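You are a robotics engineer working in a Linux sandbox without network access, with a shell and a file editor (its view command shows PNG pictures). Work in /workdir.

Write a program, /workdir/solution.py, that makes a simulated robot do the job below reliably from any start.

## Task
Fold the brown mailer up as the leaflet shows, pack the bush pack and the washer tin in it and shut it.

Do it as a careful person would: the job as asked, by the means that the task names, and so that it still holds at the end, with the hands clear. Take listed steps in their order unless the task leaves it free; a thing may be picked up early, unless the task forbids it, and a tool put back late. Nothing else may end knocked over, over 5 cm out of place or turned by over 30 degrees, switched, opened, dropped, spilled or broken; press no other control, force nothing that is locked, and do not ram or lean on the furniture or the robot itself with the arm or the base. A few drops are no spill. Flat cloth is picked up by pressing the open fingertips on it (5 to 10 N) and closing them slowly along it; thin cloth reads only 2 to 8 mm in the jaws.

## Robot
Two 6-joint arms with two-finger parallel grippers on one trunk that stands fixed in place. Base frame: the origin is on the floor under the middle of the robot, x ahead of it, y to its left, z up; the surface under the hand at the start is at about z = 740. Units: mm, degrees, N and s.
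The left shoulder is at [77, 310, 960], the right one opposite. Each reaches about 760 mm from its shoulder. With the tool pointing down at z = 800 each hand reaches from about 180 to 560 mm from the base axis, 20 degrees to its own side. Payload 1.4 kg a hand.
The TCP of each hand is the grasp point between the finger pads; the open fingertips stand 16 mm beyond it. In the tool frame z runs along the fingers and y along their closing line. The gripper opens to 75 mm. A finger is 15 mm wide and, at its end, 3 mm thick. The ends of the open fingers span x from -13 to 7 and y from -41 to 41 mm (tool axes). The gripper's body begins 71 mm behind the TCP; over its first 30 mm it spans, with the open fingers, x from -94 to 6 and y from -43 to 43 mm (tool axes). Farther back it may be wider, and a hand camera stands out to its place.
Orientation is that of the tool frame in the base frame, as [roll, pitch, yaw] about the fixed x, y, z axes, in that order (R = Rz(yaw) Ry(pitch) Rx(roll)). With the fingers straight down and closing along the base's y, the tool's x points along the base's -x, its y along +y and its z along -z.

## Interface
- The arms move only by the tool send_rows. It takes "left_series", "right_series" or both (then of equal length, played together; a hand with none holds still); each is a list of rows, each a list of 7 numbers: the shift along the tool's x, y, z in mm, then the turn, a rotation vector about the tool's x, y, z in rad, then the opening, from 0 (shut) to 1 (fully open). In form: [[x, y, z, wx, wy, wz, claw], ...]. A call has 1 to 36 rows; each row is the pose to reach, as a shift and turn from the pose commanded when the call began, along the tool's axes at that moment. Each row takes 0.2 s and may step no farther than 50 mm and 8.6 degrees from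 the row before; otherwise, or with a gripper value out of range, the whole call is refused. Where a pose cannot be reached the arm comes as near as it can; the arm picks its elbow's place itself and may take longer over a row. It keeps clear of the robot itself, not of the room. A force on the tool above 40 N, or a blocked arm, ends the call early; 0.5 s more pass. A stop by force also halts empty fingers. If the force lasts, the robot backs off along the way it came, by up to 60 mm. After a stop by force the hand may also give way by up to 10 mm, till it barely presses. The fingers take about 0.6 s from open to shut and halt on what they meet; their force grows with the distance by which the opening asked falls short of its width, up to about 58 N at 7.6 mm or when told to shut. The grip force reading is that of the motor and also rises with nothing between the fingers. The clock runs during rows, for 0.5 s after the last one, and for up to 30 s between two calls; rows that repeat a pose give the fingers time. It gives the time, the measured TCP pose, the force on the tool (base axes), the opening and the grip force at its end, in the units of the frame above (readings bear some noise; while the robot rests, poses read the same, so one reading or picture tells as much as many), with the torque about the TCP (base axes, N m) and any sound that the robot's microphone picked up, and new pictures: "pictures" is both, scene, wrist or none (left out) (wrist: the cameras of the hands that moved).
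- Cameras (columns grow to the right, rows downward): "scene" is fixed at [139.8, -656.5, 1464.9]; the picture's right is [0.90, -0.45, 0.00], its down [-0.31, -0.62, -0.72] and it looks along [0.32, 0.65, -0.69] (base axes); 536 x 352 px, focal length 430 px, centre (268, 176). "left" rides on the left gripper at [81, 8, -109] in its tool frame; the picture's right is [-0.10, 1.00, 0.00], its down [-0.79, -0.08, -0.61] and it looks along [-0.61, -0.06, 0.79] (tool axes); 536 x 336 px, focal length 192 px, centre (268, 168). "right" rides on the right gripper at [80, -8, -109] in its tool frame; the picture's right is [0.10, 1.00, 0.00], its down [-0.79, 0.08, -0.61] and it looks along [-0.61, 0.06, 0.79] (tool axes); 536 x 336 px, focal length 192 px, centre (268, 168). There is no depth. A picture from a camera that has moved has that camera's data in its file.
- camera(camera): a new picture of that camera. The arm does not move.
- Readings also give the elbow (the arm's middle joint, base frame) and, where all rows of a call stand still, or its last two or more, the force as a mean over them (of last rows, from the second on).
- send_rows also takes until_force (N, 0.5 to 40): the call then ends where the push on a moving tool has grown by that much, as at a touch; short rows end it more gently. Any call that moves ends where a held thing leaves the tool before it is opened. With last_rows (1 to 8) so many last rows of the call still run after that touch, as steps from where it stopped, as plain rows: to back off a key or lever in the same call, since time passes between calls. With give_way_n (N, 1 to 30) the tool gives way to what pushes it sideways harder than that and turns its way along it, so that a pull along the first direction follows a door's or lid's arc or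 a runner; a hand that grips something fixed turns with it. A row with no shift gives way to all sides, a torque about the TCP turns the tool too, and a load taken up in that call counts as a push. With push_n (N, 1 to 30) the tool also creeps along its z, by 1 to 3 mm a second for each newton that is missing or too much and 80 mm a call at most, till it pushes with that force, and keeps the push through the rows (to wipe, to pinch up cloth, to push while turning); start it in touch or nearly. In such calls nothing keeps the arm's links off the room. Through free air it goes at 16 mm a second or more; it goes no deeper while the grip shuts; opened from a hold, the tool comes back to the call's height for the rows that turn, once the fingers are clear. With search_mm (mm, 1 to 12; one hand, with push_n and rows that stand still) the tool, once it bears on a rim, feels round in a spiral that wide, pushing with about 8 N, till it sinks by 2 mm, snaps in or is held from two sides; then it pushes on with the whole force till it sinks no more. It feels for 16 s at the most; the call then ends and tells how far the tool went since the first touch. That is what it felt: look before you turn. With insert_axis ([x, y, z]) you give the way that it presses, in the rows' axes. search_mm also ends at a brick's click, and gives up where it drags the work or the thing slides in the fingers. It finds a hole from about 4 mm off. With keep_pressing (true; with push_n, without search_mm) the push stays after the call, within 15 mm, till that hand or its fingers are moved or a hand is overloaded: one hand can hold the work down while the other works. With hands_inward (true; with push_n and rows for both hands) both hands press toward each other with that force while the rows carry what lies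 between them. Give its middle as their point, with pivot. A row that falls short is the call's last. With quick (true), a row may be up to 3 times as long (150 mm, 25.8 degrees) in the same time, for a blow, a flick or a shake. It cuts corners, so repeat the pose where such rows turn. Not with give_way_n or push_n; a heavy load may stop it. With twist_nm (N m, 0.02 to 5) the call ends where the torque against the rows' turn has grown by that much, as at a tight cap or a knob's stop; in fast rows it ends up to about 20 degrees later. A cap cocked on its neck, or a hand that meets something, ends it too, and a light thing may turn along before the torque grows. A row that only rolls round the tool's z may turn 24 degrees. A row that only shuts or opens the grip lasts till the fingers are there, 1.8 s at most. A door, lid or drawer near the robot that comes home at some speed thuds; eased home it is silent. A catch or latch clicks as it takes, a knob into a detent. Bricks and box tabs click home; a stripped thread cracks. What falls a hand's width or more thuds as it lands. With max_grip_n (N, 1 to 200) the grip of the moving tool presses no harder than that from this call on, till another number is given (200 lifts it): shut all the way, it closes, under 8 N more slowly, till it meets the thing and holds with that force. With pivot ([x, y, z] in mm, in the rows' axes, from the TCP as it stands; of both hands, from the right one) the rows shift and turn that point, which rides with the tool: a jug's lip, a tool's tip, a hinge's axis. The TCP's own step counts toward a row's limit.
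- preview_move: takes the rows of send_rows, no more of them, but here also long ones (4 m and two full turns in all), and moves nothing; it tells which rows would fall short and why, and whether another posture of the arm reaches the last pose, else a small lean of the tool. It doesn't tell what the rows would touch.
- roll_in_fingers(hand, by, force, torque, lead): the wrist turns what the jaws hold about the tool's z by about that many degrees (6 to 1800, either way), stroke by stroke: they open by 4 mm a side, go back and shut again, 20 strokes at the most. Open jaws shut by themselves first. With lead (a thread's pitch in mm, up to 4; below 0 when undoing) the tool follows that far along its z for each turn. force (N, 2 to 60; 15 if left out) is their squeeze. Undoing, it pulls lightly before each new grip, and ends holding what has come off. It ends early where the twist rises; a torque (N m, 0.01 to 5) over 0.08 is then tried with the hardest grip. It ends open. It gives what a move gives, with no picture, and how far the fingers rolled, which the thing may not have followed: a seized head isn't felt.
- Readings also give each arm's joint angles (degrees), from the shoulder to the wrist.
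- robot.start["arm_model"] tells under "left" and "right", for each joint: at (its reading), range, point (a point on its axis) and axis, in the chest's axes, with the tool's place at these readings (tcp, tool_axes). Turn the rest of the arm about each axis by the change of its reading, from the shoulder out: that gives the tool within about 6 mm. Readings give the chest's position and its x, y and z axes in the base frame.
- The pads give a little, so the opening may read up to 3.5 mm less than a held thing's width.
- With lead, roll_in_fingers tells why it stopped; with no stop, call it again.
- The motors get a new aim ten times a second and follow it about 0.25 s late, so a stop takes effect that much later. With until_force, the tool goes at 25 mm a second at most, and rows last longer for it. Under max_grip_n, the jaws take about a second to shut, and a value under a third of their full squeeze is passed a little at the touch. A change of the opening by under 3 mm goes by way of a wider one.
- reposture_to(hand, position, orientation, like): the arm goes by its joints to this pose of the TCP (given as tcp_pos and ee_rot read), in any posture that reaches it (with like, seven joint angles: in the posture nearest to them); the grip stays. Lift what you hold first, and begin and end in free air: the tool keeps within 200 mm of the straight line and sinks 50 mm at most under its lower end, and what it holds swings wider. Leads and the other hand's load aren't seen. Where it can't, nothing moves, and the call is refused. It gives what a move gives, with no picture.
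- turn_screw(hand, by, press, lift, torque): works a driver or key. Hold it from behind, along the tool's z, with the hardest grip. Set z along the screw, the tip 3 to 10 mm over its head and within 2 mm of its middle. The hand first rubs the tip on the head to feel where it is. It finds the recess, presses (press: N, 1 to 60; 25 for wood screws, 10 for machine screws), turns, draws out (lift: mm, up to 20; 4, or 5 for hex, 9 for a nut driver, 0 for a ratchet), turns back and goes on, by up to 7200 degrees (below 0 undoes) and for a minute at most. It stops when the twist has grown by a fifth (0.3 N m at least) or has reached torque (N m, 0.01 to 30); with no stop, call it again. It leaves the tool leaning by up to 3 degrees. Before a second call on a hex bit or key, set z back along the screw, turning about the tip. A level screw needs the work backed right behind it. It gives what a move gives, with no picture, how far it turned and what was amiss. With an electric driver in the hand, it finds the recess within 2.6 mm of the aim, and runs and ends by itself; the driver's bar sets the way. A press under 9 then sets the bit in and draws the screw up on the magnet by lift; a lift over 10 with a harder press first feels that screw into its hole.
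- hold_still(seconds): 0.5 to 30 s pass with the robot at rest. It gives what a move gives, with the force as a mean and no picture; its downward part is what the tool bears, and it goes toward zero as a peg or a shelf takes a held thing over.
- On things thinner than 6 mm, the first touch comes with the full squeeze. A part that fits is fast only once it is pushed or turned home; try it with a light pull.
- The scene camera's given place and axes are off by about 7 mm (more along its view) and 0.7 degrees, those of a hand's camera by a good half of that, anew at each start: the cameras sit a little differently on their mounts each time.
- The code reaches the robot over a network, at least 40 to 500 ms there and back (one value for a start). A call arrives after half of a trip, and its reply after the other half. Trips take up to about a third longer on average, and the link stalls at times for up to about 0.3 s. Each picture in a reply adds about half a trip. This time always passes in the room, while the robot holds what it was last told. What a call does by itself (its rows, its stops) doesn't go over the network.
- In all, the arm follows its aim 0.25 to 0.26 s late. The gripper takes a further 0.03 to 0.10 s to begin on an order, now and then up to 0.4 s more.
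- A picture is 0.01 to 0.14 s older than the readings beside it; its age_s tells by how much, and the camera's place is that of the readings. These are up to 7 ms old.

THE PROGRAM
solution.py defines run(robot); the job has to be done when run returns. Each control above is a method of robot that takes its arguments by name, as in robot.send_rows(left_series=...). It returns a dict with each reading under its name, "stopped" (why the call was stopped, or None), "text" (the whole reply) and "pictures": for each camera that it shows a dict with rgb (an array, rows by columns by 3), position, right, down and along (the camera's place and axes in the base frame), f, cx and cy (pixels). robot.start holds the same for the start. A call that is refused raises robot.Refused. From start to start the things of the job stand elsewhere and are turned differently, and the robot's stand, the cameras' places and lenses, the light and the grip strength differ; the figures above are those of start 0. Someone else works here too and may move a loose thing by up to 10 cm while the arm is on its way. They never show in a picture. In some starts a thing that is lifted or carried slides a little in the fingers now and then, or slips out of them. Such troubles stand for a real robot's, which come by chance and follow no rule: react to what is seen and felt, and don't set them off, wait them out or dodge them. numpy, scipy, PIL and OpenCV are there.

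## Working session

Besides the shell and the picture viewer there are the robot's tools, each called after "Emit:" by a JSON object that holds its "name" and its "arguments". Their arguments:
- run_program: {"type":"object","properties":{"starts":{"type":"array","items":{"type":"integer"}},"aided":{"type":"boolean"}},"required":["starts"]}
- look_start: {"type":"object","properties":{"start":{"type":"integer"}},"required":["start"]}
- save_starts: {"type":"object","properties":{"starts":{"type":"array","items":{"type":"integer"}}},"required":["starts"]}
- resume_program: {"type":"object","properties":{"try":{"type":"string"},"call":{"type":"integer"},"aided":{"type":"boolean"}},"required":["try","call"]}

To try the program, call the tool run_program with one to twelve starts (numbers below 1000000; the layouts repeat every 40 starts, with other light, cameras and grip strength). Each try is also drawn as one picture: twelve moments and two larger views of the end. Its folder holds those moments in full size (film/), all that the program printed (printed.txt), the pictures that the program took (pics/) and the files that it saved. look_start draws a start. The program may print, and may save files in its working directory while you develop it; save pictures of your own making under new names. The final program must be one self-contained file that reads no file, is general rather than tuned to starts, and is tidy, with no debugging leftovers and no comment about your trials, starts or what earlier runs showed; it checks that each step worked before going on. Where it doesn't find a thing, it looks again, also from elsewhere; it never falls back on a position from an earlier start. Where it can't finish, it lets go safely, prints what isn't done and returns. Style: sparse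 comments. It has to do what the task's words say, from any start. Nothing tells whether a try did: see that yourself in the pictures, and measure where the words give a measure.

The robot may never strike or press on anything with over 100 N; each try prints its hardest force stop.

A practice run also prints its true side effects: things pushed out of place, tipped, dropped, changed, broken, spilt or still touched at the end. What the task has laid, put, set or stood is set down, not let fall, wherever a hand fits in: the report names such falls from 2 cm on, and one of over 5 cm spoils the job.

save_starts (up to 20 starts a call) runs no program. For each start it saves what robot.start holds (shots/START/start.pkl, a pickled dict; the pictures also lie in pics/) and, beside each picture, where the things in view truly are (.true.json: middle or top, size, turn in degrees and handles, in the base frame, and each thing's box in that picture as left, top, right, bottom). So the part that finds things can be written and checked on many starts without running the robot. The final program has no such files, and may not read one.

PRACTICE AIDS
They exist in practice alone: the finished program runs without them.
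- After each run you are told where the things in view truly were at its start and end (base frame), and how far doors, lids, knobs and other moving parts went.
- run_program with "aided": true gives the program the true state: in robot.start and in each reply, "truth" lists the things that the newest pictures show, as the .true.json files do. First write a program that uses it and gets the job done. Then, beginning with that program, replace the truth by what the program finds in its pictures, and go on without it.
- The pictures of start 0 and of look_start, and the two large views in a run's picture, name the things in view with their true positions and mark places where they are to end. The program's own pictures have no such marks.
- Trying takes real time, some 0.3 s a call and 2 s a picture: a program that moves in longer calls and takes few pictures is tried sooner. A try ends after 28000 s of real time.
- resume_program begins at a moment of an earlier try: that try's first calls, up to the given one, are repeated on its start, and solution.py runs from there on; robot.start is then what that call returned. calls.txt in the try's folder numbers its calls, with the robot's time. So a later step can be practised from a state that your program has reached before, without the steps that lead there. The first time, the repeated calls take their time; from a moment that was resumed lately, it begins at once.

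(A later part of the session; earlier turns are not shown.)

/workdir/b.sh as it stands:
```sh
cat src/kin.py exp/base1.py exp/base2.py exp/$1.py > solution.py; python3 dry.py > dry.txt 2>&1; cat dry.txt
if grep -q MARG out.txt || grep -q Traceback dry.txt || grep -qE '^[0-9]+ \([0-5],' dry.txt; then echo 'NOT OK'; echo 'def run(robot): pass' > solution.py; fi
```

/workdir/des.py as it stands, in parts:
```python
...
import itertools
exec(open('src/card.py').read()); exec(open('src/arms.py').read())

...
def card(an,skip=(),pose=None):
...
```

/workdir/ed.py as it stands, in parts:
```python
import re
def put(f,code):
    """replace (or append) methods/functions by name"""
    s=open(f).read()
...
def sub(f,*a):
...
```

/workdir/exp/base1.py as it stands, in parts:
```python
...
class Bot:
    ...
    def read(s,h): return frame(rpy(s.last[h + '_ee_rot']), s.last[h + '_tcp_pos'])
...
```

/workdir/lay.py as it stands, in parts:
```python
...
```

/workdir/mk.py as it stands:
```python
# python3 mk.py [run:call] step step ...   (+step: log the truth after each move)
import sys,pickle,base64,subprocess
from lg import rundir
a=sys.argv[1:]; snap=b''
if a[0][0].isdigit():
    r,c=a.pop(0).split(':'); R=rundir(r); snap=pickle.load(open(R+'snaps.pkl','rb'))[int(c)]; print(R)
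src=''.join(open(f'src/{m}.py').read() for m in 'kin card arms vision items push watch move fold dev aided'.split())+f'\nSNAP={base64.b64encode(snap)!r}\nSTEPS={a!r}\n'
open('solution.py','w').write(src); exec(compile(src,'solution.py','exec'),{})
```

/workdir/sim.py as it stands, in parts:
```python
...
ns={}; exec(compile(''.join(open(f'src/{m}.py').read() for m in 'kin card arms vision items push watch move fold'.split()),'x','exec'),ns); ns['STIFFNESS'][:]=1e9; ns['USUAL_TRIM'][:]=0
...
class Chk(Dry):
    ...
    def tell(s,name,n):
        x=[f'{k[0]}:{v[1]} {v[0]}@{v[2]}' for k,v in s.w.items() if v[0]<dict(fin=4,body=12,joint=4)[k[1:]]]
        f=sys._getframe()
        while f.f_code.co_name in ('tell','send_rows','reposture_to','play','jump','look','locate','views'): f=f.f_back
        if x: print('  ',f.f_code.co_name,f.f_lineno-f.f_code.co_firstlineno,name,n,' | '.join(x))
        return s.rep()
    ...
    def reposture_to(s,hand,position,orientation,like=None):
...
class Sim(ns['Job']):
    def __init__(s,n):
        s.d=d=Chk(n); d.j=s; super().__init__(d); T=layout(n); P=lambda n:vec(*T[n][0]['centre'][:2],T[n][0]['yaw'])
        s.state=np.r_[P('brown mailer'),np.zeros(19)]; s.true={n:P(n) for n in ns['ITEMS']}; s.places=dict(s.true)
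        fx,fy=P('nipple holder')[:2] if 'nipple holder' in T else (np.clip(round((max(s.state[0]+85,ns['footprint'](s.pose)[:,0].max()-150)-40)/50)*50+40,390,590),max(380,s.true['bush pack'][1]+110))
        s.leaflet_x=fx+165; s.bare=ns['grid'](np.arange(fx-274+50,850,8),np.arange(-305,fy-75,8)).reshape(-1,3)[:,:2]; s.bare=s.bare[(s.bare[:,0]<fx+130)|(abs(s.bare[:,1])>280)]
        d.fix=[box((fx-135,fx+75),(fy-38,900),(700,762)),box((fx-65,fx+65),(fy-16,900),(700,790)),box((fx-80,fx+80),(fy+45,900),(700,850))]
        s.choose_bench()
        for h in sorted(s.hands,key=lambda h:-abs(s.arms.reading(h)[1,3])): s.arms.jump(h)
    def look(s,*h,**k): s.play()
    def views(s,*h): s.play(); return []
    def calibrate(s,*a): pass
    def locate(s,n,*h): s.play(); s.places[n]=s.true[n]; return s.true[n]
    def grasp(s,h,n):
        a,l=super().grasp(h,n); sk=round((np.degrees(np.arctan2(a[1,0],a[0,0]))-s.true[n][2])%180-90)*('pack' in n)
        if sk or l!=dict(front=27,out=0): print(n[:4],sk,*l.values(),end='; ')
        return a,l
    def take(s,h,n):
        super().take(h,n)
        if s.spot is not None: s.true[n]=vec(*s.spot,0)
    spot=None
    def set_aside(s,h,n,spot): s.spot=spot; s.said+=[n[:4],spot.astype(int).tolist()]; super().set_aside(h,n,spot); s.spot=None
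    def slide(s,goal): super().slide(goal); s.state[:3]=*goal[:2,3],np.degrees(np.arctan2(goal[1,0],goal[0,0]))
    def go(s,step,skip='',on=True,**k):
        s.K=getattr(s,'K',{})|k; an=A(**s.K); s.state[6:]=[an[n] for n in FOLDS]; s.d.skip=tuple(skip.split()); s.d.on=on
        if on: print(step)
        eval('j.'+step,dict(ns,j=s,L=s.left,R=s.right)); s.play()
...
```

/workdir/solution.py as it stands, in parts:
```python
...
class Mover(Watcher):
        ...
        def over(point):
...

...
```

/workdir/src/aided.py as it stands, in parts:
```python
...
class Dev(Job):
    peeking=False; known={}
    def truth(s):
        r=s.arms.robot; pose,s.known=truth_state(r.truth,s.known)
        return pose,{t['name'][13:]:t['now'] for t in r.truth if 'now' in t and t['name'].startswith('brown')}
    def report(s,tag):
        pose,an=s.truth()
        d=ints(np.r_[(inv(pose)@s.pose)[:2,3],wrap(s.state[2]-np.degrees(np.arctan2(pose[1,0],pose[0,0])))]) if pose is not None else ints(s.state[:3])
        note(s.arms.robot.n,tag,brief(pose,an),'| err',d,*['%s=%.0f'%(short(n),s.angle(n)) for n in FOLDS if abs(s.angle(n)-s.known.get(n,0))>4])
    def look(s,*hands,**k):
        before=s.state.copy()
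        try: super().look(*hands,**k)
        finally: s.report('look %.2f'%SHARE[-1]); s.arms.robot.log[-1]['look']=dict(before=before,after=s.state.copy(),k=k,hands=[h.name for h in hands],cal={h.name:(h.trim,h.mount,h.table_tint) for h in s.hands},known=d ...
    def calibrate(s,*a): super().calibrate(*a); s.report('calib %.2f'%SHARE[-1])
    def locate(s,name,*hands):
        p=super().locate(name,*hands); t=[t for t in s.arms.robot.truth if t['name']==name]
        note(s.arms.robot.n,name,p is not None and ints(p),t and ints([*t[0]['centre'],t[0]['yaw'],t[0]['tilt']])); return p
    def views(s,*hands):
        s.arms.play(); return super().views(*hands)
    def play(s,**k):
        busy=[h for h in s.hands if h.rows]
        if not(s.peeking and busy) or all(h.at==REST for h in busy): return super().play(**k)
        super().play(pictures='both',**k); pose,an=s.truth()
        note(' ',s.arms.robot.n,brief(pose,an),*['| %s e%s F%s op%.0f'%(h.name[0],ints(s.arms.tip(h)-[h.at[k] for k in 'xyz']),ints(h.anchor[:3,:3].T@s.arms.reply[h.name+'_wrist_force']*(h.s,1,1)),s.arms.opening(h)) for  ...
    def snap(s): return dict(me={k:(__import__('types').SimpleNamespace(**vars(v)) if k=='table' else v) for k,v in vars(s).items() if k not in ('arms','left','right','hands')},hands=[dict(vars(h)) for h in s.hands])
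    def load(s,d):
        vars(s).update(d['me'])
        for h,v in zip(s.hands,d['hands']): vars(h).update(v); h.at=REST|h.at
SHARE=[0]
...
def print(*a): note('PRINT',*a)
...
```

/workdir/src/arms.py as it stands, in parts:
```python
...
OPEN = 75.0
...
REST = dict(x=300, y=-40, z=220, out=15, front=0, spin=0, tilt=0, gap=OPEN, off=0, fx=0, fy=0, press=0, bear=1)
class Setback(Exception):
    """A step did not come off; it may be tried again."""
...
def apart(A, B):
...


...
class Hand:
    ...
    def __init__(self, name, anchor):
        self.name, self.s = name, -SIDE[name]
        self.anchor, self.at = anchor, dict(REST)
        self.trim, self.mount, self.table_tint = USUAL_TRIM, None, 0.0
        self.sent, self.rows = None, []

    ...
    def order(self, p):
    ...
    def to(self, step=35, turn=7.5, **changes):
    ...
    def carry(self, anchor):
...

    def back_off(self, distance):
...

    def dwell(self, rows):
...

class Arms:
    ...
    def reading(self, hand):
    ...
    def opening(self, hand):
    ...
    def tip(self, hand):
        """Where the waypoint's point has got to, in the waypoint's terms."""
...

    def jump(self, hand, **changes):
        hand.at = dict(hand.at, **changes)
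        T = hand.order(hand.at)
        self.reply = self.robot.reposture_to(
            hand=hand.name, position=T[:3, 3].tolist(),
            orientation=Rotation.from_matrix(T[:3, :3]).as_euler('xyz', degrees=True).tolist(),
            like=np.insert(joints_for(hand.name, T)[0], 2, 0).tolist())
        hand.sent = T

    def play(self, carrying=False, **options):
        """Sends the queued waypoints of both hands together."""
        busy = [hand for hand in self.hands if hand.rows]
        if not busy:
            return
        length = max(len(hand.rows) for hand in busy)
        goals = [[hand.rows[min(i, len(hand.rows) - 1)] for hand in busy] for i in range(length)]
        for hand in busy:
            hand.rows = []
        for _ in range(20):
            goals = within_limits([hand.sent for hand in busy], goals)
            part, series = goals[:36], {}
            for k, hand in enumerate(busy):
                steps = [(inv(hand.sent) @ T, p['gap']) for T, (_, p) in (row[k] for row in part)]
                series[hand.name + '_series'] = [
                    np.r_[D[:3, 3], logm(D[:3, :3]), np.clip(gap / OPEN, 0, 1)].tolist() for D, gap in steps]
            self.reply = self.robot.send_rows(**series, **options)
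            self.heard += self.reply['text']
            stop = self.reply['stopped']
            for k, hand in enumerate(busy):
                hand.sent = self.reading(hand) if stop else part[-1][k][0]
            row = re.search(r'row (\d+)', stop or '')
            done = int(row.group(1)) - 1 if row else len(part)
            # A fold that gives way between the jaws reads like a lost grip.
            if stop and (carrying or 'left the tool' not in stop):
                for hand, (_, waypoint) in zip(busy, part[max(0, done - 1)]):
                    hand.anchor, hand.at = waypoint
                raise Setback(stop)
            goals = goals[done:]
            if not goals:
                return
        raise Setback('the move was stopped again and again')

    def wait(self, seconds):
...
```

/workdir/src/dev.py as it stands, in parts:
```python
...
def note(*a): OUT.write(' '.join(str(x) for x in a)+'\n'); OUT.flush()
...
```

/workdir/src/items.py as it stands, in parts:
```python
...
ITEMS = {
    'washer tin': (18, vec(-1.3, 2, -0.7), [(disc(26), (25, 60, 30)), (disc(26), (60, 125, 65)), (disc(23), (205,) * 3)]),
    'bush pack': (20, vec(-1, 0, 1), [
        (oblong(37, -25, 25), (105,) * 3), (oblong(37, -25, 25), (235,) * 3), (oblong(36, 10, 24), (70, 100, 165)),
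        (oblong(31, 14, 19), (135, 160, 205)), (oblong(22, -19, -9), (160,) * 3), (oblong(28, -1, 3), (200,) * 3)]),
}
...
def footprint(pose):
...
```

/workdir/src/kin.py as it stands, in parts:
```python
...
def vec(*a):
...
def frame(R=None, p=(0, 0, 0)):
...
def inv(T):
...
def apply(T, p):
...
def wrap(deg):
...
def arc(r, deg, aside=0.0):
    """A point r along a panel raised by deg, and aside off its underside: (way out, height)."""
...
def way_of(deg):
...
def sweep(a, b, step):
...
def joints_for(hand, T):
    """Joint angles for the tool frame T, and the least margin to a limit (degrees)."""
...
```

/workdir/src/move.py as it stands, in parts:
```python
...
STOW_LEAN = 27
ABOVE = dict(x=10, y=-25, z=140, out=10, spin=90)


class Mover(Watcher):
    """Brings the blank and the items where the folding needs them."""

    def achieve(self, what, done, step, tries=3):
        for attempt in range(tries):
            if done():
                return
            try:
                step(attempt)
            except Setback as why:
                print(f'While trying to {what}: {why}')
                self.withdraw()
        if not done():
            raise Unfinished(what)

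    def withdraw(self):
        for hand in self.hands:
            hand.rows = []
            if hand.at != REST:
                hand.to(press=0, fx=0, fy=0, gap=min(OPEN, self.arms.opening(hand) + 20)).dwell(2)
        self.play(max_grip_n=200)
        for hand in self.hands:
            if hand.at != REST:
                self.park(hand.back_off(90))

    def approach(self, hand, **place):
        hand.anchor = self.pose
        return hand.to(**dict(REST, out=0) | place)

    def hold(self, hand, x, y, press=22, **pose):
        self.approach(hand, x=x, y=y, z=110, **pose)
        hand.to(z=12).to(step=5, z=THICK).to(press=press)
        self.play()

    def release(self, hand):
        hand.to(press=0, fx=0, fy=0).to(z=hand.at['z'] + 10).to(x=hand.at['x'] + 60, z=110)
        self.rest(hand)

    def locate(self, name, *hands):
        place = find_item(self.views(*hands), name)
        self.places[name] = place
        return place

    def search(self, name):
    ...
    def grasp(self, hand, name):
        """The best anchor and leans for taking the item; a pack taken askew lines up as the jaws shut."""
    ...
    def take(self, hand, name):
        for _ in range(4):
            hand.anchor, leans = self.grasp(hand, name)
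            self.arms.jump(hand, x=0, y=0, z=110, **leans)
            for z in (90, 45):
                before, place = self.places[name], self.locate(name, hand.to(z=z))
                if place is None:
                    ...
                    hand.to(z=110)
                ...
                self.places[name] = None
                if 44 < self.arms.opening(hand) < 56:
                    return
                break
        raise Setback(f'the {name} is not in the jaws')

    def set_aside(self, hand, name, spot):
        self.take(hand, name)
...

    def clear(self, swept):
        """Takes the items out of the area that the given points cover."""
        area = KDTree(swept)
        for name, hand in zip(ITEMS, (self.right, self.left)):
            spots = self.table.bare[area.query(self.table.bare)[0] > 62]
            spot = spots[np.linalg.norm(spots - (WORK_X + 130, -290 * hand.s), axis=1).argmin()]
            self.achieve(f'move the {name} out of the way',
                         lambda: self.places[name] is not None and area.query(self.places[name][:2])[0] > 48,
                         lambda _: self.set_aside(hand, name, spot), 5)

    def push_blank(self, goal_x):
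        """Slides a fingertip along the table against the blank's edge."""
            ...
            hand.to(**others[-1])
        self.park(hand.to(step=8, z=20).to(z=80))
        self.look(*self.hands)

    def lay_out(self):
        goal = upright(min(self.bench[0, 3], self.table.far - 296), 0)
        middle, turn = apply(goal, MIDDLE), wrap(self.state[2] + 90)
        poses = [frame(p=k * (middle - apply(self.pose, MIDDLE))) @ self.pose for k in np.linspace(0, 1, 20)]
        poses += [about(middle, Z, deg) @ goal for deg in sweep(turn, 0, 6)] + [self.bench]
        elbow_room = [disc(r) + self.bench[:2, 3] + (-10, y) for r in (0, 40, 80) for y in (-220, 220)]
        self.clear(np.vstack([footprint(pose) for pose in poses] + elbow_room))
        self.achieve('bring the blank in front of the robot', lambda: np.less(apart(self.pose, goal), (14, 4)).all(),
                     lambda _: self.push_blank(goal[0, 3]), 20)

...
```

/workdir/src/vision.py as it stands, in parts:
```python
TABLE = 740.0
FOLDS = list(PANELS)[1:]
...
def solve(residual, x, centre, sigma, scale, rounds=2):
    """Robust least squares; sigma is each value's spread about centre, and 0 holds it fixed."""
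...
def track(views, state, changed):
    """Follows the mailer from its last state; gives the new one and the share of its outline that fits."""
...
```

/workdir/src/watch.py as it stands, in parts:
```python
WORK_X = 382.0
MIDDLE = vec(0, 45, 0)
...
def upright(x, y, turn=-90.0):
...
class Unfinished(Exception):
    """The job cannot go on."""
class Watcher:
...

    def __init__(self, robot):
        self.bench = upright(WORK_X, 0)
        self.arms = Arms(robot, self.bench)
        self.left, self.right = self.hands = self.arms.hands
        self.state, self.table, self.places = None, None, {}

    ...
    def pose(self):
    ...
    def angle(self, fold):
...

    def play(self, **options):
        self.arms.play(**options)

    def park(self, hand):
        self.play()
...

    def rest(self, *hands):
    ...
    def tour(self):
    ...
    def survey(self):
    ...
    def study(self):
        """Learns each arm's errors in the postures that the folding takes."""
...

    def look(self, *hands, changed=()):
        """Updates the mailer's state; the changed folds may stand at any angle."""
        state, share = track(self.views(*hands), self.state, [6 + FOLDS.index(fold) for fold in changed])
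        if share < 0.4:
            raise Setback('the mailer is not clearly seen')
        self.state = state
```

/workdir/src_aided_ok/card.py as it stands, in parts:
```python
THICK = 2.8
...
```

```bash
cd /workdir && cp -r src src_v2 && python3 - <<'E'
from ed import *
put('src/arms.py','''
    def jump(self, hand, **changes):
        T = hand.order(dict(hand.at, **changes))
        try:
            self.reply = self.robot.reposture_to(
                hand=hand.name, position=T[:3, 3].tolist(),
                orientation=Rotation.from_matrix(T[:3, :3]).as_euler('xyz', degrees=True).tolist(),
                like=np.insert(joints_for(hand.name, T)[0], 2, 0).tolist())
        except self.robot.Refused as why:
            hand.anchor, hand.at = hand.reached
            raise Setback(why)
        hand.at = dict(hand.at, **changes)
        hand.sent, hand.reached = T, (hand.anchor, hand.at)
''')
sub('src/arms.py','self.sent, self.rows = None, []','self.sent, self.reached, self.rows = None, (self.anchor, self.at), []',
'''            for k, hand in enumerate(busy):
                hand.sent = self.reading(hand) if stop else part[-1][k][0]
            row = re.search(r'row (\\d+)', stop or '')
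            done = int(row.group(1)) - 1 if row else len(part)
''','''            row = re.search(r'row (\\d+)', stop or '')
            done = int(row.group(1)) - 1 if row else len(part)
            for hand, (T, waypoint) in zip(busy, part[max(0, done - 1)]):
                hand.sent, hand.reached = self.reading(hand) if stop else T, waypoint
''','''                for hand, (_, waypoint) in zip(busy, part[max(0, done - 1)]):
                    hand.anchor, hand.at = waypoint
''','')
put('src/watch.py','''
    def look(self, *hands, changed=()):
        """Updates the mailer's state; the changed folds may stand at any angle."""
        views = self.views(*hands) if hands else self.tour()
        state, share = track(views, self.state, [6 + FOLDS.index(fold) for fold in changed])
        if share < 0.4:
            raise Setback('the mailer is not clearly seen')
        self.state = state

    def inspect(self, *folds):
        try:
            self.look(*self.hands, changed=folds)
        except Setback:
            self.look(changed=folds)
        return vec(*map(self.angle, folds))
''')
sub('src/watch.py','''    def play(self, **options):''','''    def expect(self, fold, deg):
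        self.state[6 + FOLDS.index(fold)] = deg

    def play(self, **options):''')
put('src/move.py','''
    def achieve(self, what, done, step, tries=3):
        for attempt in range(tries + 1):
            try:
                if done():
                    return
                if attempt < tries:
                    step(attempt)
            except Setback as why:
                print(f'While trying to {what}: {why}')
                self.withdraw()
        raise Unfinished(what)

    def withdraw(self):
        """Puts back what a hand carries, lets go and takes both hands away."""
        for hand in self.hands:
            hand.rows, (hand.anchor, hand.at) = [], hand.reached
        for hand in sorted(self.hands, key=lambda hand: hand is self.holder):
            if hand in self.loads and self.arms.opening(hand) > 40:
                with suppress(Setback):
                    self.put_down(hand.to(z=100).to(x=hand.at['x'] + 60), self.loads[hand])
            self.loads.pop(hand, None)
            if hand.at != REST:
                with suppress(Setback):
                    hand.to(press=0, fx=0, fy=0, gap=min(OPEN, self.arms.opening(hand) + 15)).dwell(2).back_off(90)
                    self.play(max_grip_n=200)
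                with suppress(Setback):
                    self.rest(hand)
        self.holder = None

    def approach(self, hand, **place):
        """Goes to a place by the mailer and makes sure that this is still where it was."""
        hand.anchor = self.pose
        self.look(hand.to(**dict(REST, out=0) | place), self.arms.other(hand))
        if max(apart(hand.anchor, self.pose)) > 20:
            raise Setback('the mailer has moved')
        hand.anchor = self.pose

    def bear_down(self, hand, press):
        hand.to(z=12).to(step=5, z=THICK).to(press=9).dwell(1)
        self.play()
        hand.to(z=self.arms.tip(hand)[2], press=press)
        self.play()

    def hold(self, hand, **place):
        self.holder = hand
        self.approach(hand, z=110, **place)
        self.bear_down(hand, 22)

    def set_aside(self, hand, name, spot):
        self.take(hand, name)
        self.put_down(hand.to(z=38), upright(*spot))
        self.locate(name, hand)
        self.park(hand)
''')
sub('src/move.py','''    def set_aside(''','''    def put_down(self, hand, anchor):
        hand.carry(anchor).to(x=0, y=0).to(step=8, z=7)
        self.play(carrying=True)
        hand.to(gap=68).dwell(2).to(z=100)
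        self.play(max_grip_n=200)
        del self.loads[hand]

    def set_aside(''','''                if 44 < self.arms.opening(hand) < 56:
''','''                if 44 < self.arms.opening(hand) < 56:
                    self.loads[hand] = hand.anchor
''','''    def achieve(''','''    def __init__(self, robot):
        super().__init__(robot)
        self.holder, self.loads = None, {}

    def achieve(''','''        self.park(hand.to(step=8, z=20).to(z=80))
        self.look(*self.hands)
''','''        self.park(hand.to(step=8, z=20).to(z=80))

    def lies_at(self, goal, shift=14, turn=4):
        self.inspect()
        return np.less(apart(self.pose, goal), (shift, turn)).all()
''','lambda: np.less(apart(self.pose, goal), (14, 4)).all(),','lambda: self.lies_at(goal),')
sub('src/kin.py','import re\n','import re\nfrom contextlib import suppress\n')
E
cat > src/fold.py <<'E'


class Folder(Mover):
    """The handwork on the card. A crease springs back about half way, so each is bent well past square."""

    def pinch_lift(self, hand, x, y, top, grip):
        """One finger stands at (x, y) behind the hinge, the other levers the panel up by its edge."""
        way = np.sign(y)

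        def tilted(deg, width, slide=0.0, **more):
            return dict(x=x, y=y + way * slide, front=way * deg, spin=90, off=way * width / 2, **more)

        self.approach(hand, **tilted(-2, OPEN, z=50, bear=0.68))
        self.bear_down(hand, 27)
        hand.to(gap=0).dwell(4)
        self.play(max_grip_n=grip)
        for deg in sweep(-2, top, 6):
            hand.to(**tilted(deg, 72 - 2 * (deg / 45) ** 2, 1.5, bear=1))
        self.linger(6)
        hand.to(**tilted(top, 70, 1.5, z=4, gap=OPEN, press=0)).to(**tilted(top, 70, 4, z=11))
        hand.to(**tilted(top - 7, 70, 4, z=43))
        self.play(max_grip_n=200)
        self.rest(hand.to(z=120, front=10 + 10 * way))

    def swing_lid(self, hand, top, seconds):
        def behind(deg, clear=0, x=56, load=0):
            r, aside, out, front = (np.interp(deg, (60, 100, 115, 130), v) for v in (
                (195, 190, 120, 56), (22, 9, 8, 4), (50, 50, 40, 28), (20, 8, 0, 0)))
            way, z = arc(r, deg, aside + clear)
            fy, up = arc(0, deg, -load / r)
            return dict(x=x, y=54 + way, z=z, out=out, front=front, spin=0, gap=0, fy=fy, press=THICK / 2 - up)

        start = max(12, self.angle('back wall'))
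        self.approach(hand, **behind(start, -10, 170))
        hand.to(**behind(start, 12, 100)).to(**behind(start, 12))
        for deg in sweep(start, top, 5):
            hand.to(**behind(deg, load=220))
        self.linger(seconds)
        for deg in sweep(top, 0.5 * top, 7):
            hand.to(**behind(deg, 6))
        self.rest(hand.to(x=170))

    def raise_back(self, hand, other):
        front = np.interp(self.state[0], (250, 310), (6, 22))
        self.hold(other, x=65, y=-15, out=45, front=front, spin=100, gap=15)
        self.swing_lid(hand, 83 + front, 3)
        self.release(other)

    def push_back_wall(self, hand):
        self.approach(hand, x=0, y=20, z=70, front=10)
        hand.to(z=12).to(step=10, y=52).carry(self.bench @ frame(p=X * apply(inv(self.bench), self.pose[:3, 3])[0]))
        self.rest(hand.dwell(2).to(y=20).to(y=0, z=90))

    def crease_back(self, hand, other, top):
        self.hold(other, x=190, y=0, out=30, spin=90)
        self.swing_lid(hand, top, 9)
        self.release(other)

    def crease_front(self, hand, other, top):
        def behind(deg, r, load=0, **more):
            way, z = arc(r, deg, 3)
            fy, up = arc(0, deg, load / r)
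            return dict(x=-30, y=-54 - way, z=max(z, 5), out=25, front=16, spin=90, gap=0, fy=fy,
                        press=up - THICK / 2) | more

        self.hold(other, x=190, y=0, out=30, spin=90)
        self.approach(hand, **behind(0, 78, z=120, front=0))
        hand.to(**behind(0, 78, z=40, front=10)).to(**behind(0, 78, front=12)).to(step=8, **behind(0, 58))
        for deg in sweep(0, top, 10):
            hand.to(**behind(deg, np.interp(deg, (0, 40, 90), (58, 48, 52)), min(220, 5 * deg)))
        self.linger(9)
        for deg in sweep(top, 100, 15):
            hand.to(**behind(deg, 54))
        self.rest(hand.to(z=130, front=0))
        self.release(other)

    def pinch_front(self, hand):
        self.holder = hand
        self.approach(hand, x=70, y=-60, z=130, out=42, spin=90, gap=45)
        hand.to(x=31, y=-54, z=85).to(step=15, z=38).to(gap=0).dwell(2)
        self.play()

    def leave_front(self, hand):
        self.rest(hand.to(gap=40).dwell(1).to(z=90, x=hand.at['x'] + 30).to(z=140, x=130))

    def draw_to_bench(self, hand):
        self.pinch_front(hand)
        self.leave_front(hand.carry(self.bench).dwell(2))

    def fold_ear(self, hand, way, top=170):
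        wall = 55.4 + 32 * np.cos(np.radians(self.angle('back wall'))) * (way > 0)

        def behind(deg, aside, **more):
            along, inward = arc(37, deg, aside)
            lean = dict(z=24, out=50, front=0, spin=90) if way < 0 else dict(
                z=32, out=np.interp(deg, (20, 140), (50, 31)), front=np.interp(deg, (120, 165), (21, 26)), spin=128)
            return dict(x=84.8 + along, y=way * (wall - inward), gap=0, **lean) | more

        self.approach(hand, **behind(0, 28 + 4 * way, x=220, z=110))
        hand.to(x=175, z=45).to(**behind(0, 28 + 4 * way))
        self.play()
        for deg in sweep(0, top, 14):
            hand.to(**behind(deg, 5))
        self.linger(8)
        for deg in sweep(top, 85, 20):
            hand.to(**behind(deg, 6))
        hand.to(x=170, z=80, y=0)

    def fold_ears(self, hand, other):
        self.pinch_front(other)
        for way, ear in ((1, hand.name + ' back ear'), (-1, hand.name + ' front ear')):
            if self.angle(ear) < 70:
                self.fold_ear(hand, way)
                self.expect(ear, 90)
        self.rest(hand)
        self.leave_front(other)

    def square_back(self, hand, other, top):
        self.pinch_front(other)
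        self.swing_lid(hand, top, 0.5)
        self.leave_front(other)

    def roll_side(self, hand, other):
        self.pinch_front(other)
        self.approach(hand, x=250, y=-12, z=90, out=50, front=25, gap=0)
        level = other.at
        other.to(x=level['x'] + 7, z=level['z'] + 8, out=level['out'] + 10, turn=3)
        self.play()
        hand.to(x=242, z=12).to(step=12, x=195).to(step=12, x=192, z=32, out=58)
        self.play()
        other.to(**level, turn=3)
        for deg in sweep(18, 90, 8):
            way, z = arc(105, deg, 4)
            gap = np.interp(deg, (50, 90), (0, 52))
            hand.to(x=88.2 + way, z=z, out=60, gap=gap, off=gap / 2)
        # The lower finger keeps the outer wall upright while the upper one rolls the inner wall over.
        for deg in sweep(0, 155, 10):
            way, z = arc(np.interp(deg, (0, 90), (47, 40)), 90 + deg, 2)
            x, z = np.interp(deg, (0, 90), (88, 81.3)) + way, 66 + z
            across, down = 91 - x, max(0, z - 48)
            gap = np.hypot(across, down)
            hand.to(x=x, z=z, out=min(60, np.degrees(np.arctan2(down, across))), gap=gap, off=gap / 2)
        self.play()
        hand.to(x=84, z=self.arms.tip(hand)[2] - 1, off=0, gap=0).dwell(5)
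        self.play(max_grip_n=48)
        hand.dwell(2).to(out=-9, turn=1.5)
        self.play(max_grip_n=10)
        hand.to(gap=40, out=0).dwell(1).to(z=95, y=-35, out=10)
        self.play(max_grip_n=200)
        hand.to(gap=0, x=84, y=-5, out=15).dwell(2).to(z=74).to(step=3, z=68).to(press=20).dwell(3)
        self.play()
        self.rest(hand.to(press=0).to(z=110, x=120))
        self.leave_front(other)

    def stow(self, hand, name):
        if self.grasp(hand, name)[1] != dict(front=STOW_LEAN, out=0):
            self.set_aside(hand, name, self.spot(hand, footprint(self.pose)))
        taken = [apply(inv(self.pose), (*place[:2], TABLE))[0] * hand.s for place in self.packed.values()]
        self.take(hand, name)
        hand.to(z=38).carry(self.pose @ frame(p=(230 * hand.s, -20, 0)))
        self.play(carrying=True)
        hand.at = dict(hand.at, x=230, y=-20)
        self.look(self.arms.other(hand))
        hand.anchor = self.pose
        hand.to(x=165).to(x=140, z=88).to(x=-28 if taken and taken[0] > 0 else 28).to(y=2, z=80)
        hand.to(step=15, z=20).to(step=5, z=10)
        self.play(carrying=True)
        hand.to(gap=61).dwell(2).to(step=15, z=80).to(y=-30, z=110)
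        self.play(max_grip_n=200)
        del self.loads[hand]
        self.rest(hand.to(x=200))

    def holds(self, hand, name):
        """Whether the item lies in the box."""
        if self.places[name] is None:
            self.approach(hand, **dict(ABOVE, x=150, y=-50))
            self.locate(name, hand.to(x=ABOVE['x']).to(**ABOVE))
            self.rest(hand.to(y=-50).to(x=150))
            self.search(name)
        if np.all(abs(apply(inv(self.pose), (*self.places[name][:2], TABLE))) < (70, 45, 1)):
            self.packed[name] = self.places[name]
        return name in self.packed

    def fold_wing(self, hand, other, top=160):
        def behind(deg, aside, **more):
            along, inward = arc(40, deg, aside)
            return dict(x=76.7 + along, y=61 - inward, z=125, gap=0, out=62, front=np.interp(deg, (0, 90), (0, 40)),
                        spin=-30) | more

        self.holder = other
        self.approach(other, **BESIDE_LID)
        other.to(x=100, z=205).to(step=15, x=52, z=156).to(gap=0).dwell(2)
        self.play()
        self.approach(hand, **behind(0, 25, x=200))
        hand.to(**behind(0, 25))
        for deg in sweep(0, top, 12):
            hand.to(**behind(deg, 6))
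        self.linger(8)
        for deg in sweep(top, 80, 20):
            hand.to(**behind(deg, 8))
        self.rest(hand.to(x=200, z=160))
        self.rest(other.to(gap=50).dwell(1).to(x=100, z=205).to(**BESIDE_LID))

    def fold_tuck(self, hand, other, top):
        def on_flap(deg, r=30, x=38):
            way, z = arc(r, 90 + deg)
            return dict(x=x, y=62 + way + max(0, deg) * 0.25, z=169 + z, out=60, tilt=deg)

        self.pinch_front(other)
        self.approach(hand, **BESIDE_LID)
        hand.to(x=110, z=210).to(step=15, **on_flap(-3)).to(gap=0).dwell(2)
        for deg in sweep(-3, top, 7):
            hand.to(**on_flap(deg))
        self.linger(8)
        for deg in sweep(top, 50, 7):
            hand.to(**on_flap(deg))
        self.rest(hand.to(gap=30).dwell(1).to(**on_flap(50, 70, 130)))
        self.leave_front(other)

    def shut(self, hand, other):
        """One finger curls the tuck flap in while the other brings the lid down; the other hand backs the box."""
        hinge = 54 + arc(65, self.angle('back wall'))[0]
        lean = self.angle('back wall') + self.angle('lid') - 90

        def astride(lid, tuck, tilt, gap=42, aside=2, front=4.5, rear=2.5):
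            along, down = way_of(90 + lid), way_of(90 + lid + tuck)
            r = 38 if gap > 42 else np.linalg.solve(np.c_[-down, -along], 39 * way_of(tilt))[0]
            y, z = vec(np.interp(lid, (10, 60), (hinge, 57)), 66.2) + 104.7 * along + r * down + aside * way_of(lid + tuck)
            force = front * way_of(lid + tuck) + rear * way_of(lid)
            return dict(x=0, y=y, z=z, gap=gap, off=gap / 2, out=24, tilt=tilt, spin=90, fy=-force[0], press=force[1],
                        bear=0.5)

        self.holder = other
        self.approach(other, x=170, y=95, z=80, out=56, front=-13, gap=0)
        other.to(x=110, z=25).to(x=15).to(y=hinge + 4)
        self.play()
        self.approach(hand, **astride(0, 50, 8, 62, 2, 0, 0) | dict(x=140, z=235))
        hand.to(x=0, z=225).to(step=15, **astride(lean, 50, 8, 62, 6, 0, 0))
        for lid, tuck in ((lean, 70), (lean + 6, 90), (12, 108)):
            hand.to(step=10, **astride(lid, tuck, 8, 62, rear=0))
        self.play()
        for lid, tilt in ((18, 8), (30, 12), (42, 18), (54, 26), (62, 30), (68, 34)):
            hand.to(step=10, **astride(lid, 112, tilt))
            self.play()
        y, z = vec(hand.at['y'], hand.at['z']) + 42 * way_of(34)
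        hand.at = dict(hand.at, y=y, z=z, off=-21, bear=-0.5)
        hand.to(gap=OPEN, off=-OPEN / 2, tilt=10, z=z - 6, y=y - 2, fy=0, press=4, bear=1, step=6, turn=4)
        self.play()
        hand.to(step=4, y=-18, z=66, press=10)
        self.linger(12)
        hand.to(step=4, z=80, press=0).to(z=150)
        self.play()
        self.rest(hand, other.to(y=85).to(x=120).to(x=180, z=100))


class Job(Folder):
    def fold(self, what, step, folds, slack, tries=3):
        """Repeats the step till the folds are seen within slack of their angles."""
        def attempt(k):
            self.keep_in_place()
            step(k)
            for fold, deg in folds.items():
                self.expect(fold, deg)

        self.achieve(what, lambda: np.all(self.inspect(*folds) + slack > list(folds.values())), attempt, tries)

    def keep_in_place(self):
        if self.angle('front wall') > 65:
            self.achieve('bring the box back', lambda: self.lies_at(self.bench, 16, 6),
                         lambda _: self.draw_to_bench(self.left if self.state[1] > 0 else self.right))
        elif self.angle('back wall') > 30:
            self.achieve('push the mailer on', lambda: self.lies_at(self.bench, 22, 6),
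                         lambda _: self.push_back_wall(self.right))
        else:
            self.lay_out(20, 6)

    def do(self):
        left, right = self.hands
        sides, nudge = ((right, left), (left, right)), (0, 2, -2, 3.5, -3.5)
        self.survey()
        self.lay_out()
        self.study()
        self.fold('lift the back wall', lambda k: self.pinch_lift(right, 95, 43.7 + nudge[k], 48, 16), {'back wall': 12}, 4, 5)
        self.fold('raise the back wall', lambda _: self.raise_back(right, left), {'back wall': 48}, 15)
        self.fold('lift the front wall', lambda k: self.pinch_lift(right, 60, nudge[k] - 46.5, 40, 10), {'front wall': 14}, 5, 5)
        self.fold('stand the back wall up', lambda k: self.crease_back(right, left, 143 + 3 * k), {'back wall': 84}, 9)
        self.fold('stand the front wall up', lambda k: self.crease_front(right, left, 143 + 3 * k), {'front wall': 86}, 12)
        for hand, other in sides:
            self.fold(f'fold the {hand.name} ears in', lambda _: self.fold_ears(hand, other),
                      {f'{hand.name} back ear': 85, f'{hand.name} front ear': 90}, 25)
        self.fold('square the back wall', lambda k: self.square_back(left, right, 100 + 4 * k), {'back wall': 84}, 6)
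        for hand, other in sides:
            self.fold(f'lock the {hand.name} side wall', lambda _: self.roll_side(hand, other),
                      {f'{hand.name} outer wall': 90, f'{hand.name} wall top': 80, f'{hand.name} inner wall': 100}, 25)
        for hand, name in zip((right, left), ITEMS):
            self.achieve(f'pack the {name}', lambda: self.holds(hand, name), lambda _: self.stow(hand, name), 5)
        for hand, other in sides:
            self.fold(f'fold the {hand.name} lid wing', lambda _: self.fold_wing(hand, other), {f'{hand.name} lid wing': 91}, 10)
        self.fold('fold the tuck flap', lambda k: self.fold_tuck(right, left, 76 + 4 * k), {'tuck flap': 48}, 12)
        self.fold('shut the lid', lambda _: self.shut(right, left), {'lid': 93, 'tuck flap': 86}, 8)
E
```

```text
(no output)
```

```bash
cd /workdir && python3 - <<'E'
from ed import *
sub('src/watch.py','''    def park(''','''    def linger(self, seconds):
        self.play()
        self.arms.wait(seconds)

    def park(''','''        self.play()
        self.arms.wait(0.5)
''','''        self.linger(0.5)
''')
sub('src/move.py','self.holder, self.loads = None, {}','self.holder, self.loads, self.packed = None, {}, {}',
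'''ABOVE = dict(x=10, y=-25, z=140, out=10, spin=90)
''','','def lay_out(self):','def lay_out(self, shift=14, turn=4):','self.lies_at(goal)','self.lies_at(goal, shift, turn)','def lies_at(self, goal, shift=14, turn=4)','def lies_at(self, goal, shift, turn)')
sub('src/fold.py','''

class Folder''','''

ABOVE = dict(x=10, y=-25, z=140, out=10, spin=90)
BESIDE_LID = dict(x=170, y=62, z=230, out=45, spin=90, tilt=-3, gap=50)


class Folder''')
put('src/move.py','''
    def clear(self, swept):
        """Takes the items out of the area that the given points cover."""
        area = KDTree(swept)
        for name, hand in zip(ITEMS, (self.right, self.left)):
            self.achieve(f'move the {name} out of the way',
                         lambda: self.places[name] is not None and area.query(self.places[name][:2])[0] > 48,
                         lambda _: self.set_aside(hand, name, self.spot(hand, swept)), 5)
''')
sub('src/move.py','''    def clear(''','''    def spot(self, hand, taken):
        spots = self.table.bare[KDTree(taken).query(self.table.bare)[0] > 62]
        return spots[np.linalg.norm(spots - (WORK_X + 130, -290 * hand.s), axis=1).argmin()]

    def clear(''')
s=open('sim.py').read()
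a=s.index("        s.leaflet_x=fx+165"); b=s.index("        d.fix=")
s=s[:a]+"        s.leaflet_x=fx+165; bare=ns['grid'](np.arange(fx-274+50,850,8),np.arange(-380,fy-75,8)).reshape(-1,3)[:,:2]; s.table=__import__('types').SimpleNamespace(bare=bare[(bare[:,0]<fx+130)|(abs(bare[:,1])>280)],near=fx-274,far=fx+165,right=-640,left=fy-38)\n"+s[b:]
a=s.index("    def slide("); b=s.index("    def go(")
s=s[:a]+"    def push_blank(s,x): super().push_blank(x); s.state[:3]=x,0,-90\n"+s[b:]
s=s.replace("'look','locate','views')","'look','locate','views','linger','approach','park','rest','bear_down')")
open('sim.py','w').write(s)
E
cat > t3.py <<'E'
from sim import *
j=Sim(int(sys.argv[1])); j.said=[]; j.d.on=False; j.lay_out(); print(j.state[:3],j.bench[0,3])
j.go('study()')
j.go('pinch_lift(R,95,43.7,48,16)','base rO rbe B')
j.go('raise_back(R,L)','base B Lid Tk rW',B=12)
j.go('push_back_wall(R)','B',B=45); j.state[0]=j.bench[0,3]
j.go('pinch_lift(R,60,-46.5,40,10)','base F',B=50)
j.go('crease_back(R,L,143)','B Lid Tk rW lI',F=14)
j.go('crease_front(R,L,143)','F lI',B=84)
j.go('fold_ears(R,L)','F rbe rfe',F=88)
j.go('square_back(L,R,100)','F B Lid Tk',be=84,fe=96,B=72)
j.go('roll_side(R,L)','F rO rT rI rfe rbe',B=84)
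j.go('stow(R,"washer tin")','',O=90,T=80,I=100,be=90,fe=90)
j.go('holds(R,"washer tin")')
j.go('stow(L,"bush pack")')
j.go('fold_wing(R,L)','rW Lid')
j.go('fold_tuck(R,L,76)','F Tk',W=92)
j.go('shut(R,L)','Lid Tk rW lW',Tk=48)
E
python3 t3.py 1
```

```text
Traceback (most recent call last):
  File "/workdir/t3.py", line 2, in <module>
    j=Sim(int(sys.argv[1])); j.said=[]; j.d.on=False; j.lay_out(); print(j.state[:3],j.bench[0,3])
                                                      ~~~~~~~~~^^
  File "x", line 1056, in lay_out
  File "x", line 1007, in clear
  File "x", line 893, in achieve
  File "x", line 1009, in <lambda>
TypeError: 'NoneType' object is not callable
```

```bash
cd /workdir && sed -i 's/s\.spot/s.aim/g; s/^    spot=None/    aim=None/' sim.py && python3 t3.py 1 | cut -c1-200
```

```text
bush 12 27 0; Traceback (most recent call last):
  File "/workdir/t3.py", line 2, in <module>
    j=Sim(int(sys.argv[1])); j.said=[]; j.d.on=False; j.lay_out(); print(j.state[:3],j.bench[0,3])
                                                      ~~~~~~~~~^^
  File "x", line 1057, in lay_out
  File "x", line 897, in achieve
Unfinished: bring the blank in front of the robot
```

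```bash
cd /workdir && python3 - <<'E'
from ed import *
sub('src/move.py','middle, turn = apply(goal, MIDDLE), wrap(self.state[2] + 90)','middle = apply(goal, MIDDLE)','sweep(turn, 0, 6)','sweep(wrap(self.state[2] + 90), 0, 6)')
E
python3 t3.py 1 | cut -c1-200
```

```text
bush 12 27 0; [259.   0. -90.] 355.0
study()
pinch_lift(R,95,43.7,48,16)
   pinch_lift 13 rows 9 r:motor/trunk -8@8
   pinch_lift 16 rows 6 r:motor/trunk -8@0
raise_back(R,L)
   hold 3 rows 8 l:plate/trunk 10@2
   hold 3 rows 2 l:plate/trunk 10@0
   swing_lid 13 rows 21 r:plate/leaflet 9@2
   release 2 rows 22 l:plate/trunk 10@0
push_back_wall(R)
   push_back_wall 3 rows 26 r:fin+/Lid 0@9 | r:cam/trunk -6@0
pinch_lift(R,60,-46.5,40,10)
crease_back(R,L,143)
crease_front(R,L,143)
   crease_front 12 rows 23 r:plate/trunk -2@4
fold_ears(R,L)
square_back(L,R,100)
roll_side(R,L)
   roll_side 24 rows 9 r:j5/@j5 8@8
stow(R,"washer tin")
   stow 6 rows 10 r:cam/trunk 7@5
   stow 14 rows 10 r:fin-/rT 1@0 | r:rack-/rT 9@0
holds(R,"washer tin")
stow(L,"bush pack")
   stow 14 rows 10 l:fin+/lT 1@0 | l:rack+/lI 9@0
fold_wing(R,L)
   fold_wing 9 rows 11 l:fin+/Tk 0@8
fold_tuck(R,L,76)
shut(R,L)
   shut 16 rows 7 l:j5/leaflet 0@0
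   shut 33 rows 15 l:j5/leaflet 0@0
```

```bash
cd /workdir && python3 lay.py | awk -F'|' '{printf "%s:%s:%s;", $1,$2,$5}' | tr -s ' '
```

```text
0 : 353 -37 -116 : [490.0, 530.0, 750.0];1 : 284 -111 -134 : ;2 : 366 70 -85 : ;3 : 445 -16 -63 : ;4 : 393 182 -166 : ;5 : 330 -11 -64 : ;6 : 345 -165 -9 : [390.0, 380.0, 750.0];7 : 438 -77 -79 : [540.0, 480.0, 750.0];8 : 503 37 -155 : ;9 : 440 -103 -8 : ;10 : 490 -132 135 : ;11 : 429 74 -138 : ;12 : 484 -98 -114 : ;13 : 413 30 -120 : [540.0, 530.0, 750.0];14 : 291 4 -79 : [390.0, 530.0, 750.0];15 : 404 -160 -119 : [540.0, 380.0, 750.0];16 : 350 -84 -17 : [440.0, 430.0, 750.0];17 : 360 -62 -83 : ;18 : 284 2 -84 : ;19 : 364 47 -93 : [490.0, 530.0, 750.0];20 : 369 -107 -51 : ;21 : 431 77 -27 : ;22 : 332 -12 -161 : ;23 : 471 49 -147 : ;24 : 522 9 129 : [590.0, 580.0, 750.0];25 : 419 144 -158 : ;26 : 451 27 -126 : [540.0, 580.0, 750.0];27 : 455 -140 -58 : ;28 : 506 -272 146 : [540.0, 380.0, 750.0];29 : 469 156 174 : ;30 : 318 77 -113 : ;31 : 396 80 139 : [440.0, 530.0, 750.0];32 : 450 -125 24 : ;33 : 446 -77 -61 : [590.0, 430.0, 750.0];34 : 500 -83 -125 : [590.0, 380.0, 750.0];35 : 355 -35 -109 : ;36 : 358 -69 -33 : ;37 : 458 37 -107 : ;38 : 462 -3 -23 : ;39 : 432 118 -8 : ;
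```

```bash
cd /workdir && python3 - <<'E'
from ed import *
s=open('src/fold.py').read(); s=s[:s.index('    def do(self)')]+'''    def raise_walls(self):
        left, right = self.hands
        self.fold('lift the back wall', {'back wall': 12}, 4,
                  lambda k: self.pinch_lift(right, 95, 43.7 + NUDGES[k], 48, 16), len(NUDGES))
        self.fold('raise the back wall', {'back wall': 48}, 15, lambda _: self.raise_back(right, left))
        self.fold('lift the front wall', {'front wall': 14}, 5,
                  lambda k: self.pinch_lift(right, 60, NUDGES[k] - 46.5, 40, 10), len(NUDGES))
        self.fold('stand the back wall up', {'back wall': 84}, 9, lambda k: self.crease_back(right, left, 143 + 3 * k))
        self.fold('stand the front wall up', {'front wall': 86}, 12, lambda k: self.crease_front(right, left, 143 + 3 * k))

    def turn_ears_in(self):
        for hand, other in self.pairs:
            self.fold(f'fold the {hand.name} ears in', {f'{hand.name} back ear': 85, f'{hand.name} front ear': 90}, 25,
                      lambda _: self.fold_ears(hand, other))
        self.fold('square the back wall', {'back wall': 84}, 6, lambda k: self.square_back(*self.hands, 100 + 4 * k))

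    def lock_sides(self):
        for hand, other in self.pairs:
            locked = {f'{hand.name} outer wall': 90, f'{hand.name} wall top': 80, f'{hand.name} inner wall': 100}
            self.fold(f'lock the {hand.name} side wall', locked, 25, lambda _: self.roll_side(hand, other))

    def pack(self):
        for hand, name in zip((self.right, self.left), ITEMS):
            self.achieve(f'pack the {name}', lambda: self.holds(hand, name), lambda _: self.stow(hand, name), 5)

    def prepare_lid(self):
        for hand, other in self.pairs:
            self.fold(f'fold the {hand.name} lid wing', {f'{hand.name} lid wing': 91}, 10,
                      lambda _: self.fold_wing(hand, other))
        self.fold('fold the tuck flap', {'tuck flap': 48}, 12, lambda k: self.fold_tuck(self.right, self.left, 76 + 4 * k))

    def shut_lid(self):
        self.fold('shut the lid', {'lid': 93, 'tuck flap': 86}, 8, lambda _: self.shut(self.right, self.left))
'''
open('src/fold.py','w').write(s)
sub('src/fold.py','def fold(self, what, step, folds, slack, tries=3)','def fold(self, what, folds, slack, step, tries=3)','ABOVE = ','NUDGES = (0, 2, -2, 3.5, -3.5)\nABOVE = ')
sub('src/watch.py','        self.state, self.table','        self.pairs = (self.hands[::-1], self.hands)\n        self.state, self.table')
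sub('src/aided.py',"('arms','left','right','hands')","('arms','left','right','hands','pairs','holder','loads')","h.at=REST|h.at","h.at=REST|h.at; h.reached=h.anchor,h.at",
"    def views(s,*hands):\n        s.arms.play(); return super().views(*hands)","""    def views(s,*hands):
        s.arms.play(); return super().views(*hands)
    def achieve(s,what,*a):
        if 'bring' not in what and 'push the' not in what and 'move the' not in what: note('--',what)
        return super().achieve(what,*a)""")
# shorter logs: only angles that changed
sub('src/aided.py',"return pose,{t['name'][13:]:t['now'] for t in r.truth if 'now' in t and t['name'].startswith('brown')}","""an={n:a for n,a in s.known.items() if abs(a-s.told.get(n,0))>2}; s.told.update(an)
        return pose,{n:a if abs(a)>1.5 else 1.5 for n,a in an.items()}""","peeking=False; known={}","peeking=False; known={}; told={}")
E
python3 mk.py 52s28:221 '+raise_walls()' '+turn_ears_in()' '+lock_sides()' '+pack()' '+prepare_lid()' '+shut_lid()'
```

```text
runs/052_start28/
```

Emit:
{"name": "resume_program", "arguments": {"try": "052_start28", "call": 221, "aided": true}}

```text
start 28: the program ran to its end; ended at 429 s after 96 calls; force stops 1, the hardest at 40 N; side effects: none; picture: runs/053_start28/film.png
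truly, at the start (base frame, mm): brown mailer middle [506.0, -272.0, 741.0], turned 146.0 degrees; bush pack middle [582.0, 97.0, 750.0], turned 75.0 degrees; brown mailer inside top [504.0, -275.0, 743.0], turned 146.0 degrees; washer tin middle [596.0, -527.0, 749.0], turned 149.0 degrees; sealing sleeve middle [423.0, 360.0, 749.0], turned -90.0 degrees; sealing sleeve middle [419.0, 420.0, 749.0], turned -90.0 degrees; blanking slide middle [491.0, 465.0, 799.0], turned -90.0 degrees; sealing sleeve middle [423.0, 480.0, 749.0], turned -90.0 degrees; test nipple middle [492.0, 380.0, 766.0], turned -90.0 degrees; blanking slide middle [539.0, 465.0, 799.0], turned -90.0 degrees; test nipple middle [540.0, 380.0, 766.0], turned -90.0 degrees; nipple holder middle [540.0, 380.0, 750.0], turned -90.0 degrees; brown mailer tuck flap middle [366.0, -482.0, 741.0], turned to -0.0 degrees (shut 90.0, open 0.0); slide holder middle [540.0, 465.0, 755.0], turned -90.0 degrees; brown mailer right lid wing middle [327.0, -359.0, 741.0], turned to 0.0 degrees (shut 90.0, open 0.0); blanking slide middle [587.0, 465.0, 799.0], turned -90.0 degrees
truly, at the end (base frame, mm): brown mailer middle [412.0, 1.0, 741.0], turned -87.0 degrees; bush pack middle [521.0, 289.0, 750.0], turned 169.0 degrees; brown mailer inside top [416.0, 1.0, 743.0], turned -87.0 degrees; washer tin middle [596.0, -527.0, 749.0], turned 149.0 degrees; sealing sleeve middle [423.0, 360.0, 749.0], turned -90.0 degrees; sealing sleeve middle [419.0, 420.0, 749.0], turned -90.0 degrees; brown mailer left inner wall middle [401.0, 193.0, 742.0], turned to 0.0 degrees (shut 90.0, open 0.0); test nipple middle [492.0, 380.0, 766.0], turned -90.0 degrees; brown mailer right inner wall middle [423.0,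 -191.0, 742.0], turned to -0.0 degrees (shut 90.0, open 0.0); blanking slide middle [491.0, 465.0, 799.0], turned -90.0 degrees; brown mailer left wall top middle [403.0, 157.0, 742.0], turned to -0.1 degrees (shut 90.0, open 0.0); brown mailer right wall top middle [421.0, -156.0, 742.0], turned to 0.0 degrees (shut 90.0, open 0.0); test nipple middle [540.0, 380.0, 766.0], turned -90.0 degrees; sealing sleeve middle [423.0, 480.0, 749.0], turned -90.0 degrees; brown mailer left outer wall middle [405.0, 122.0, 742.0], turned to 0.0 degrees (shut 90.0, open 0.0); brown mailer right front ear middle [334.0, -113.0, 746.0], turned to 0.7 degrees (shut 90.0, open 0.0)
truly, parts that move: brown mailer tuck flap turns from 90 (shut) to 0 (open) degrees: -0 at the start, -0 to 1.2 on the way, 1.2 at the end; brown mailer right lid wing turns from 90 (shut) to 0 (open) degrees: 0 at the start, 0 to 0.2 on the way, 0.2 at the end; brown mailer right back ear turns from 90 (shut) to 0 (open) degrees: 0 at the start, 0 to 1.2 on the way, 1.1 at the end; brown mailer right outer wall turns from 90 (shut) to 0 (open) degrees: -0 at the start, -0 to 0.4 on the way, 0.2 at the end; brown mailer right wall top turns from 90 (shut) to 0 (open) degrees: 0 at the start, 0 to 0 on the way, 0 at the end; brown mailer back wall turns from 90 (shut) to 0 (open) degrees: -0 at the start, -0 to 101 on the way, 45 at the end; brown mailer lid turns from 90 (shut) to 0 (open) degrees: -0 at the start, -1 to 7.8 on the way, 0.1 at the end; brown mailer right inner wall turns from 90 (shut) to 0 (open) degrees: 0 at the start, 0 to 0 on the way, -0 at the end
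```

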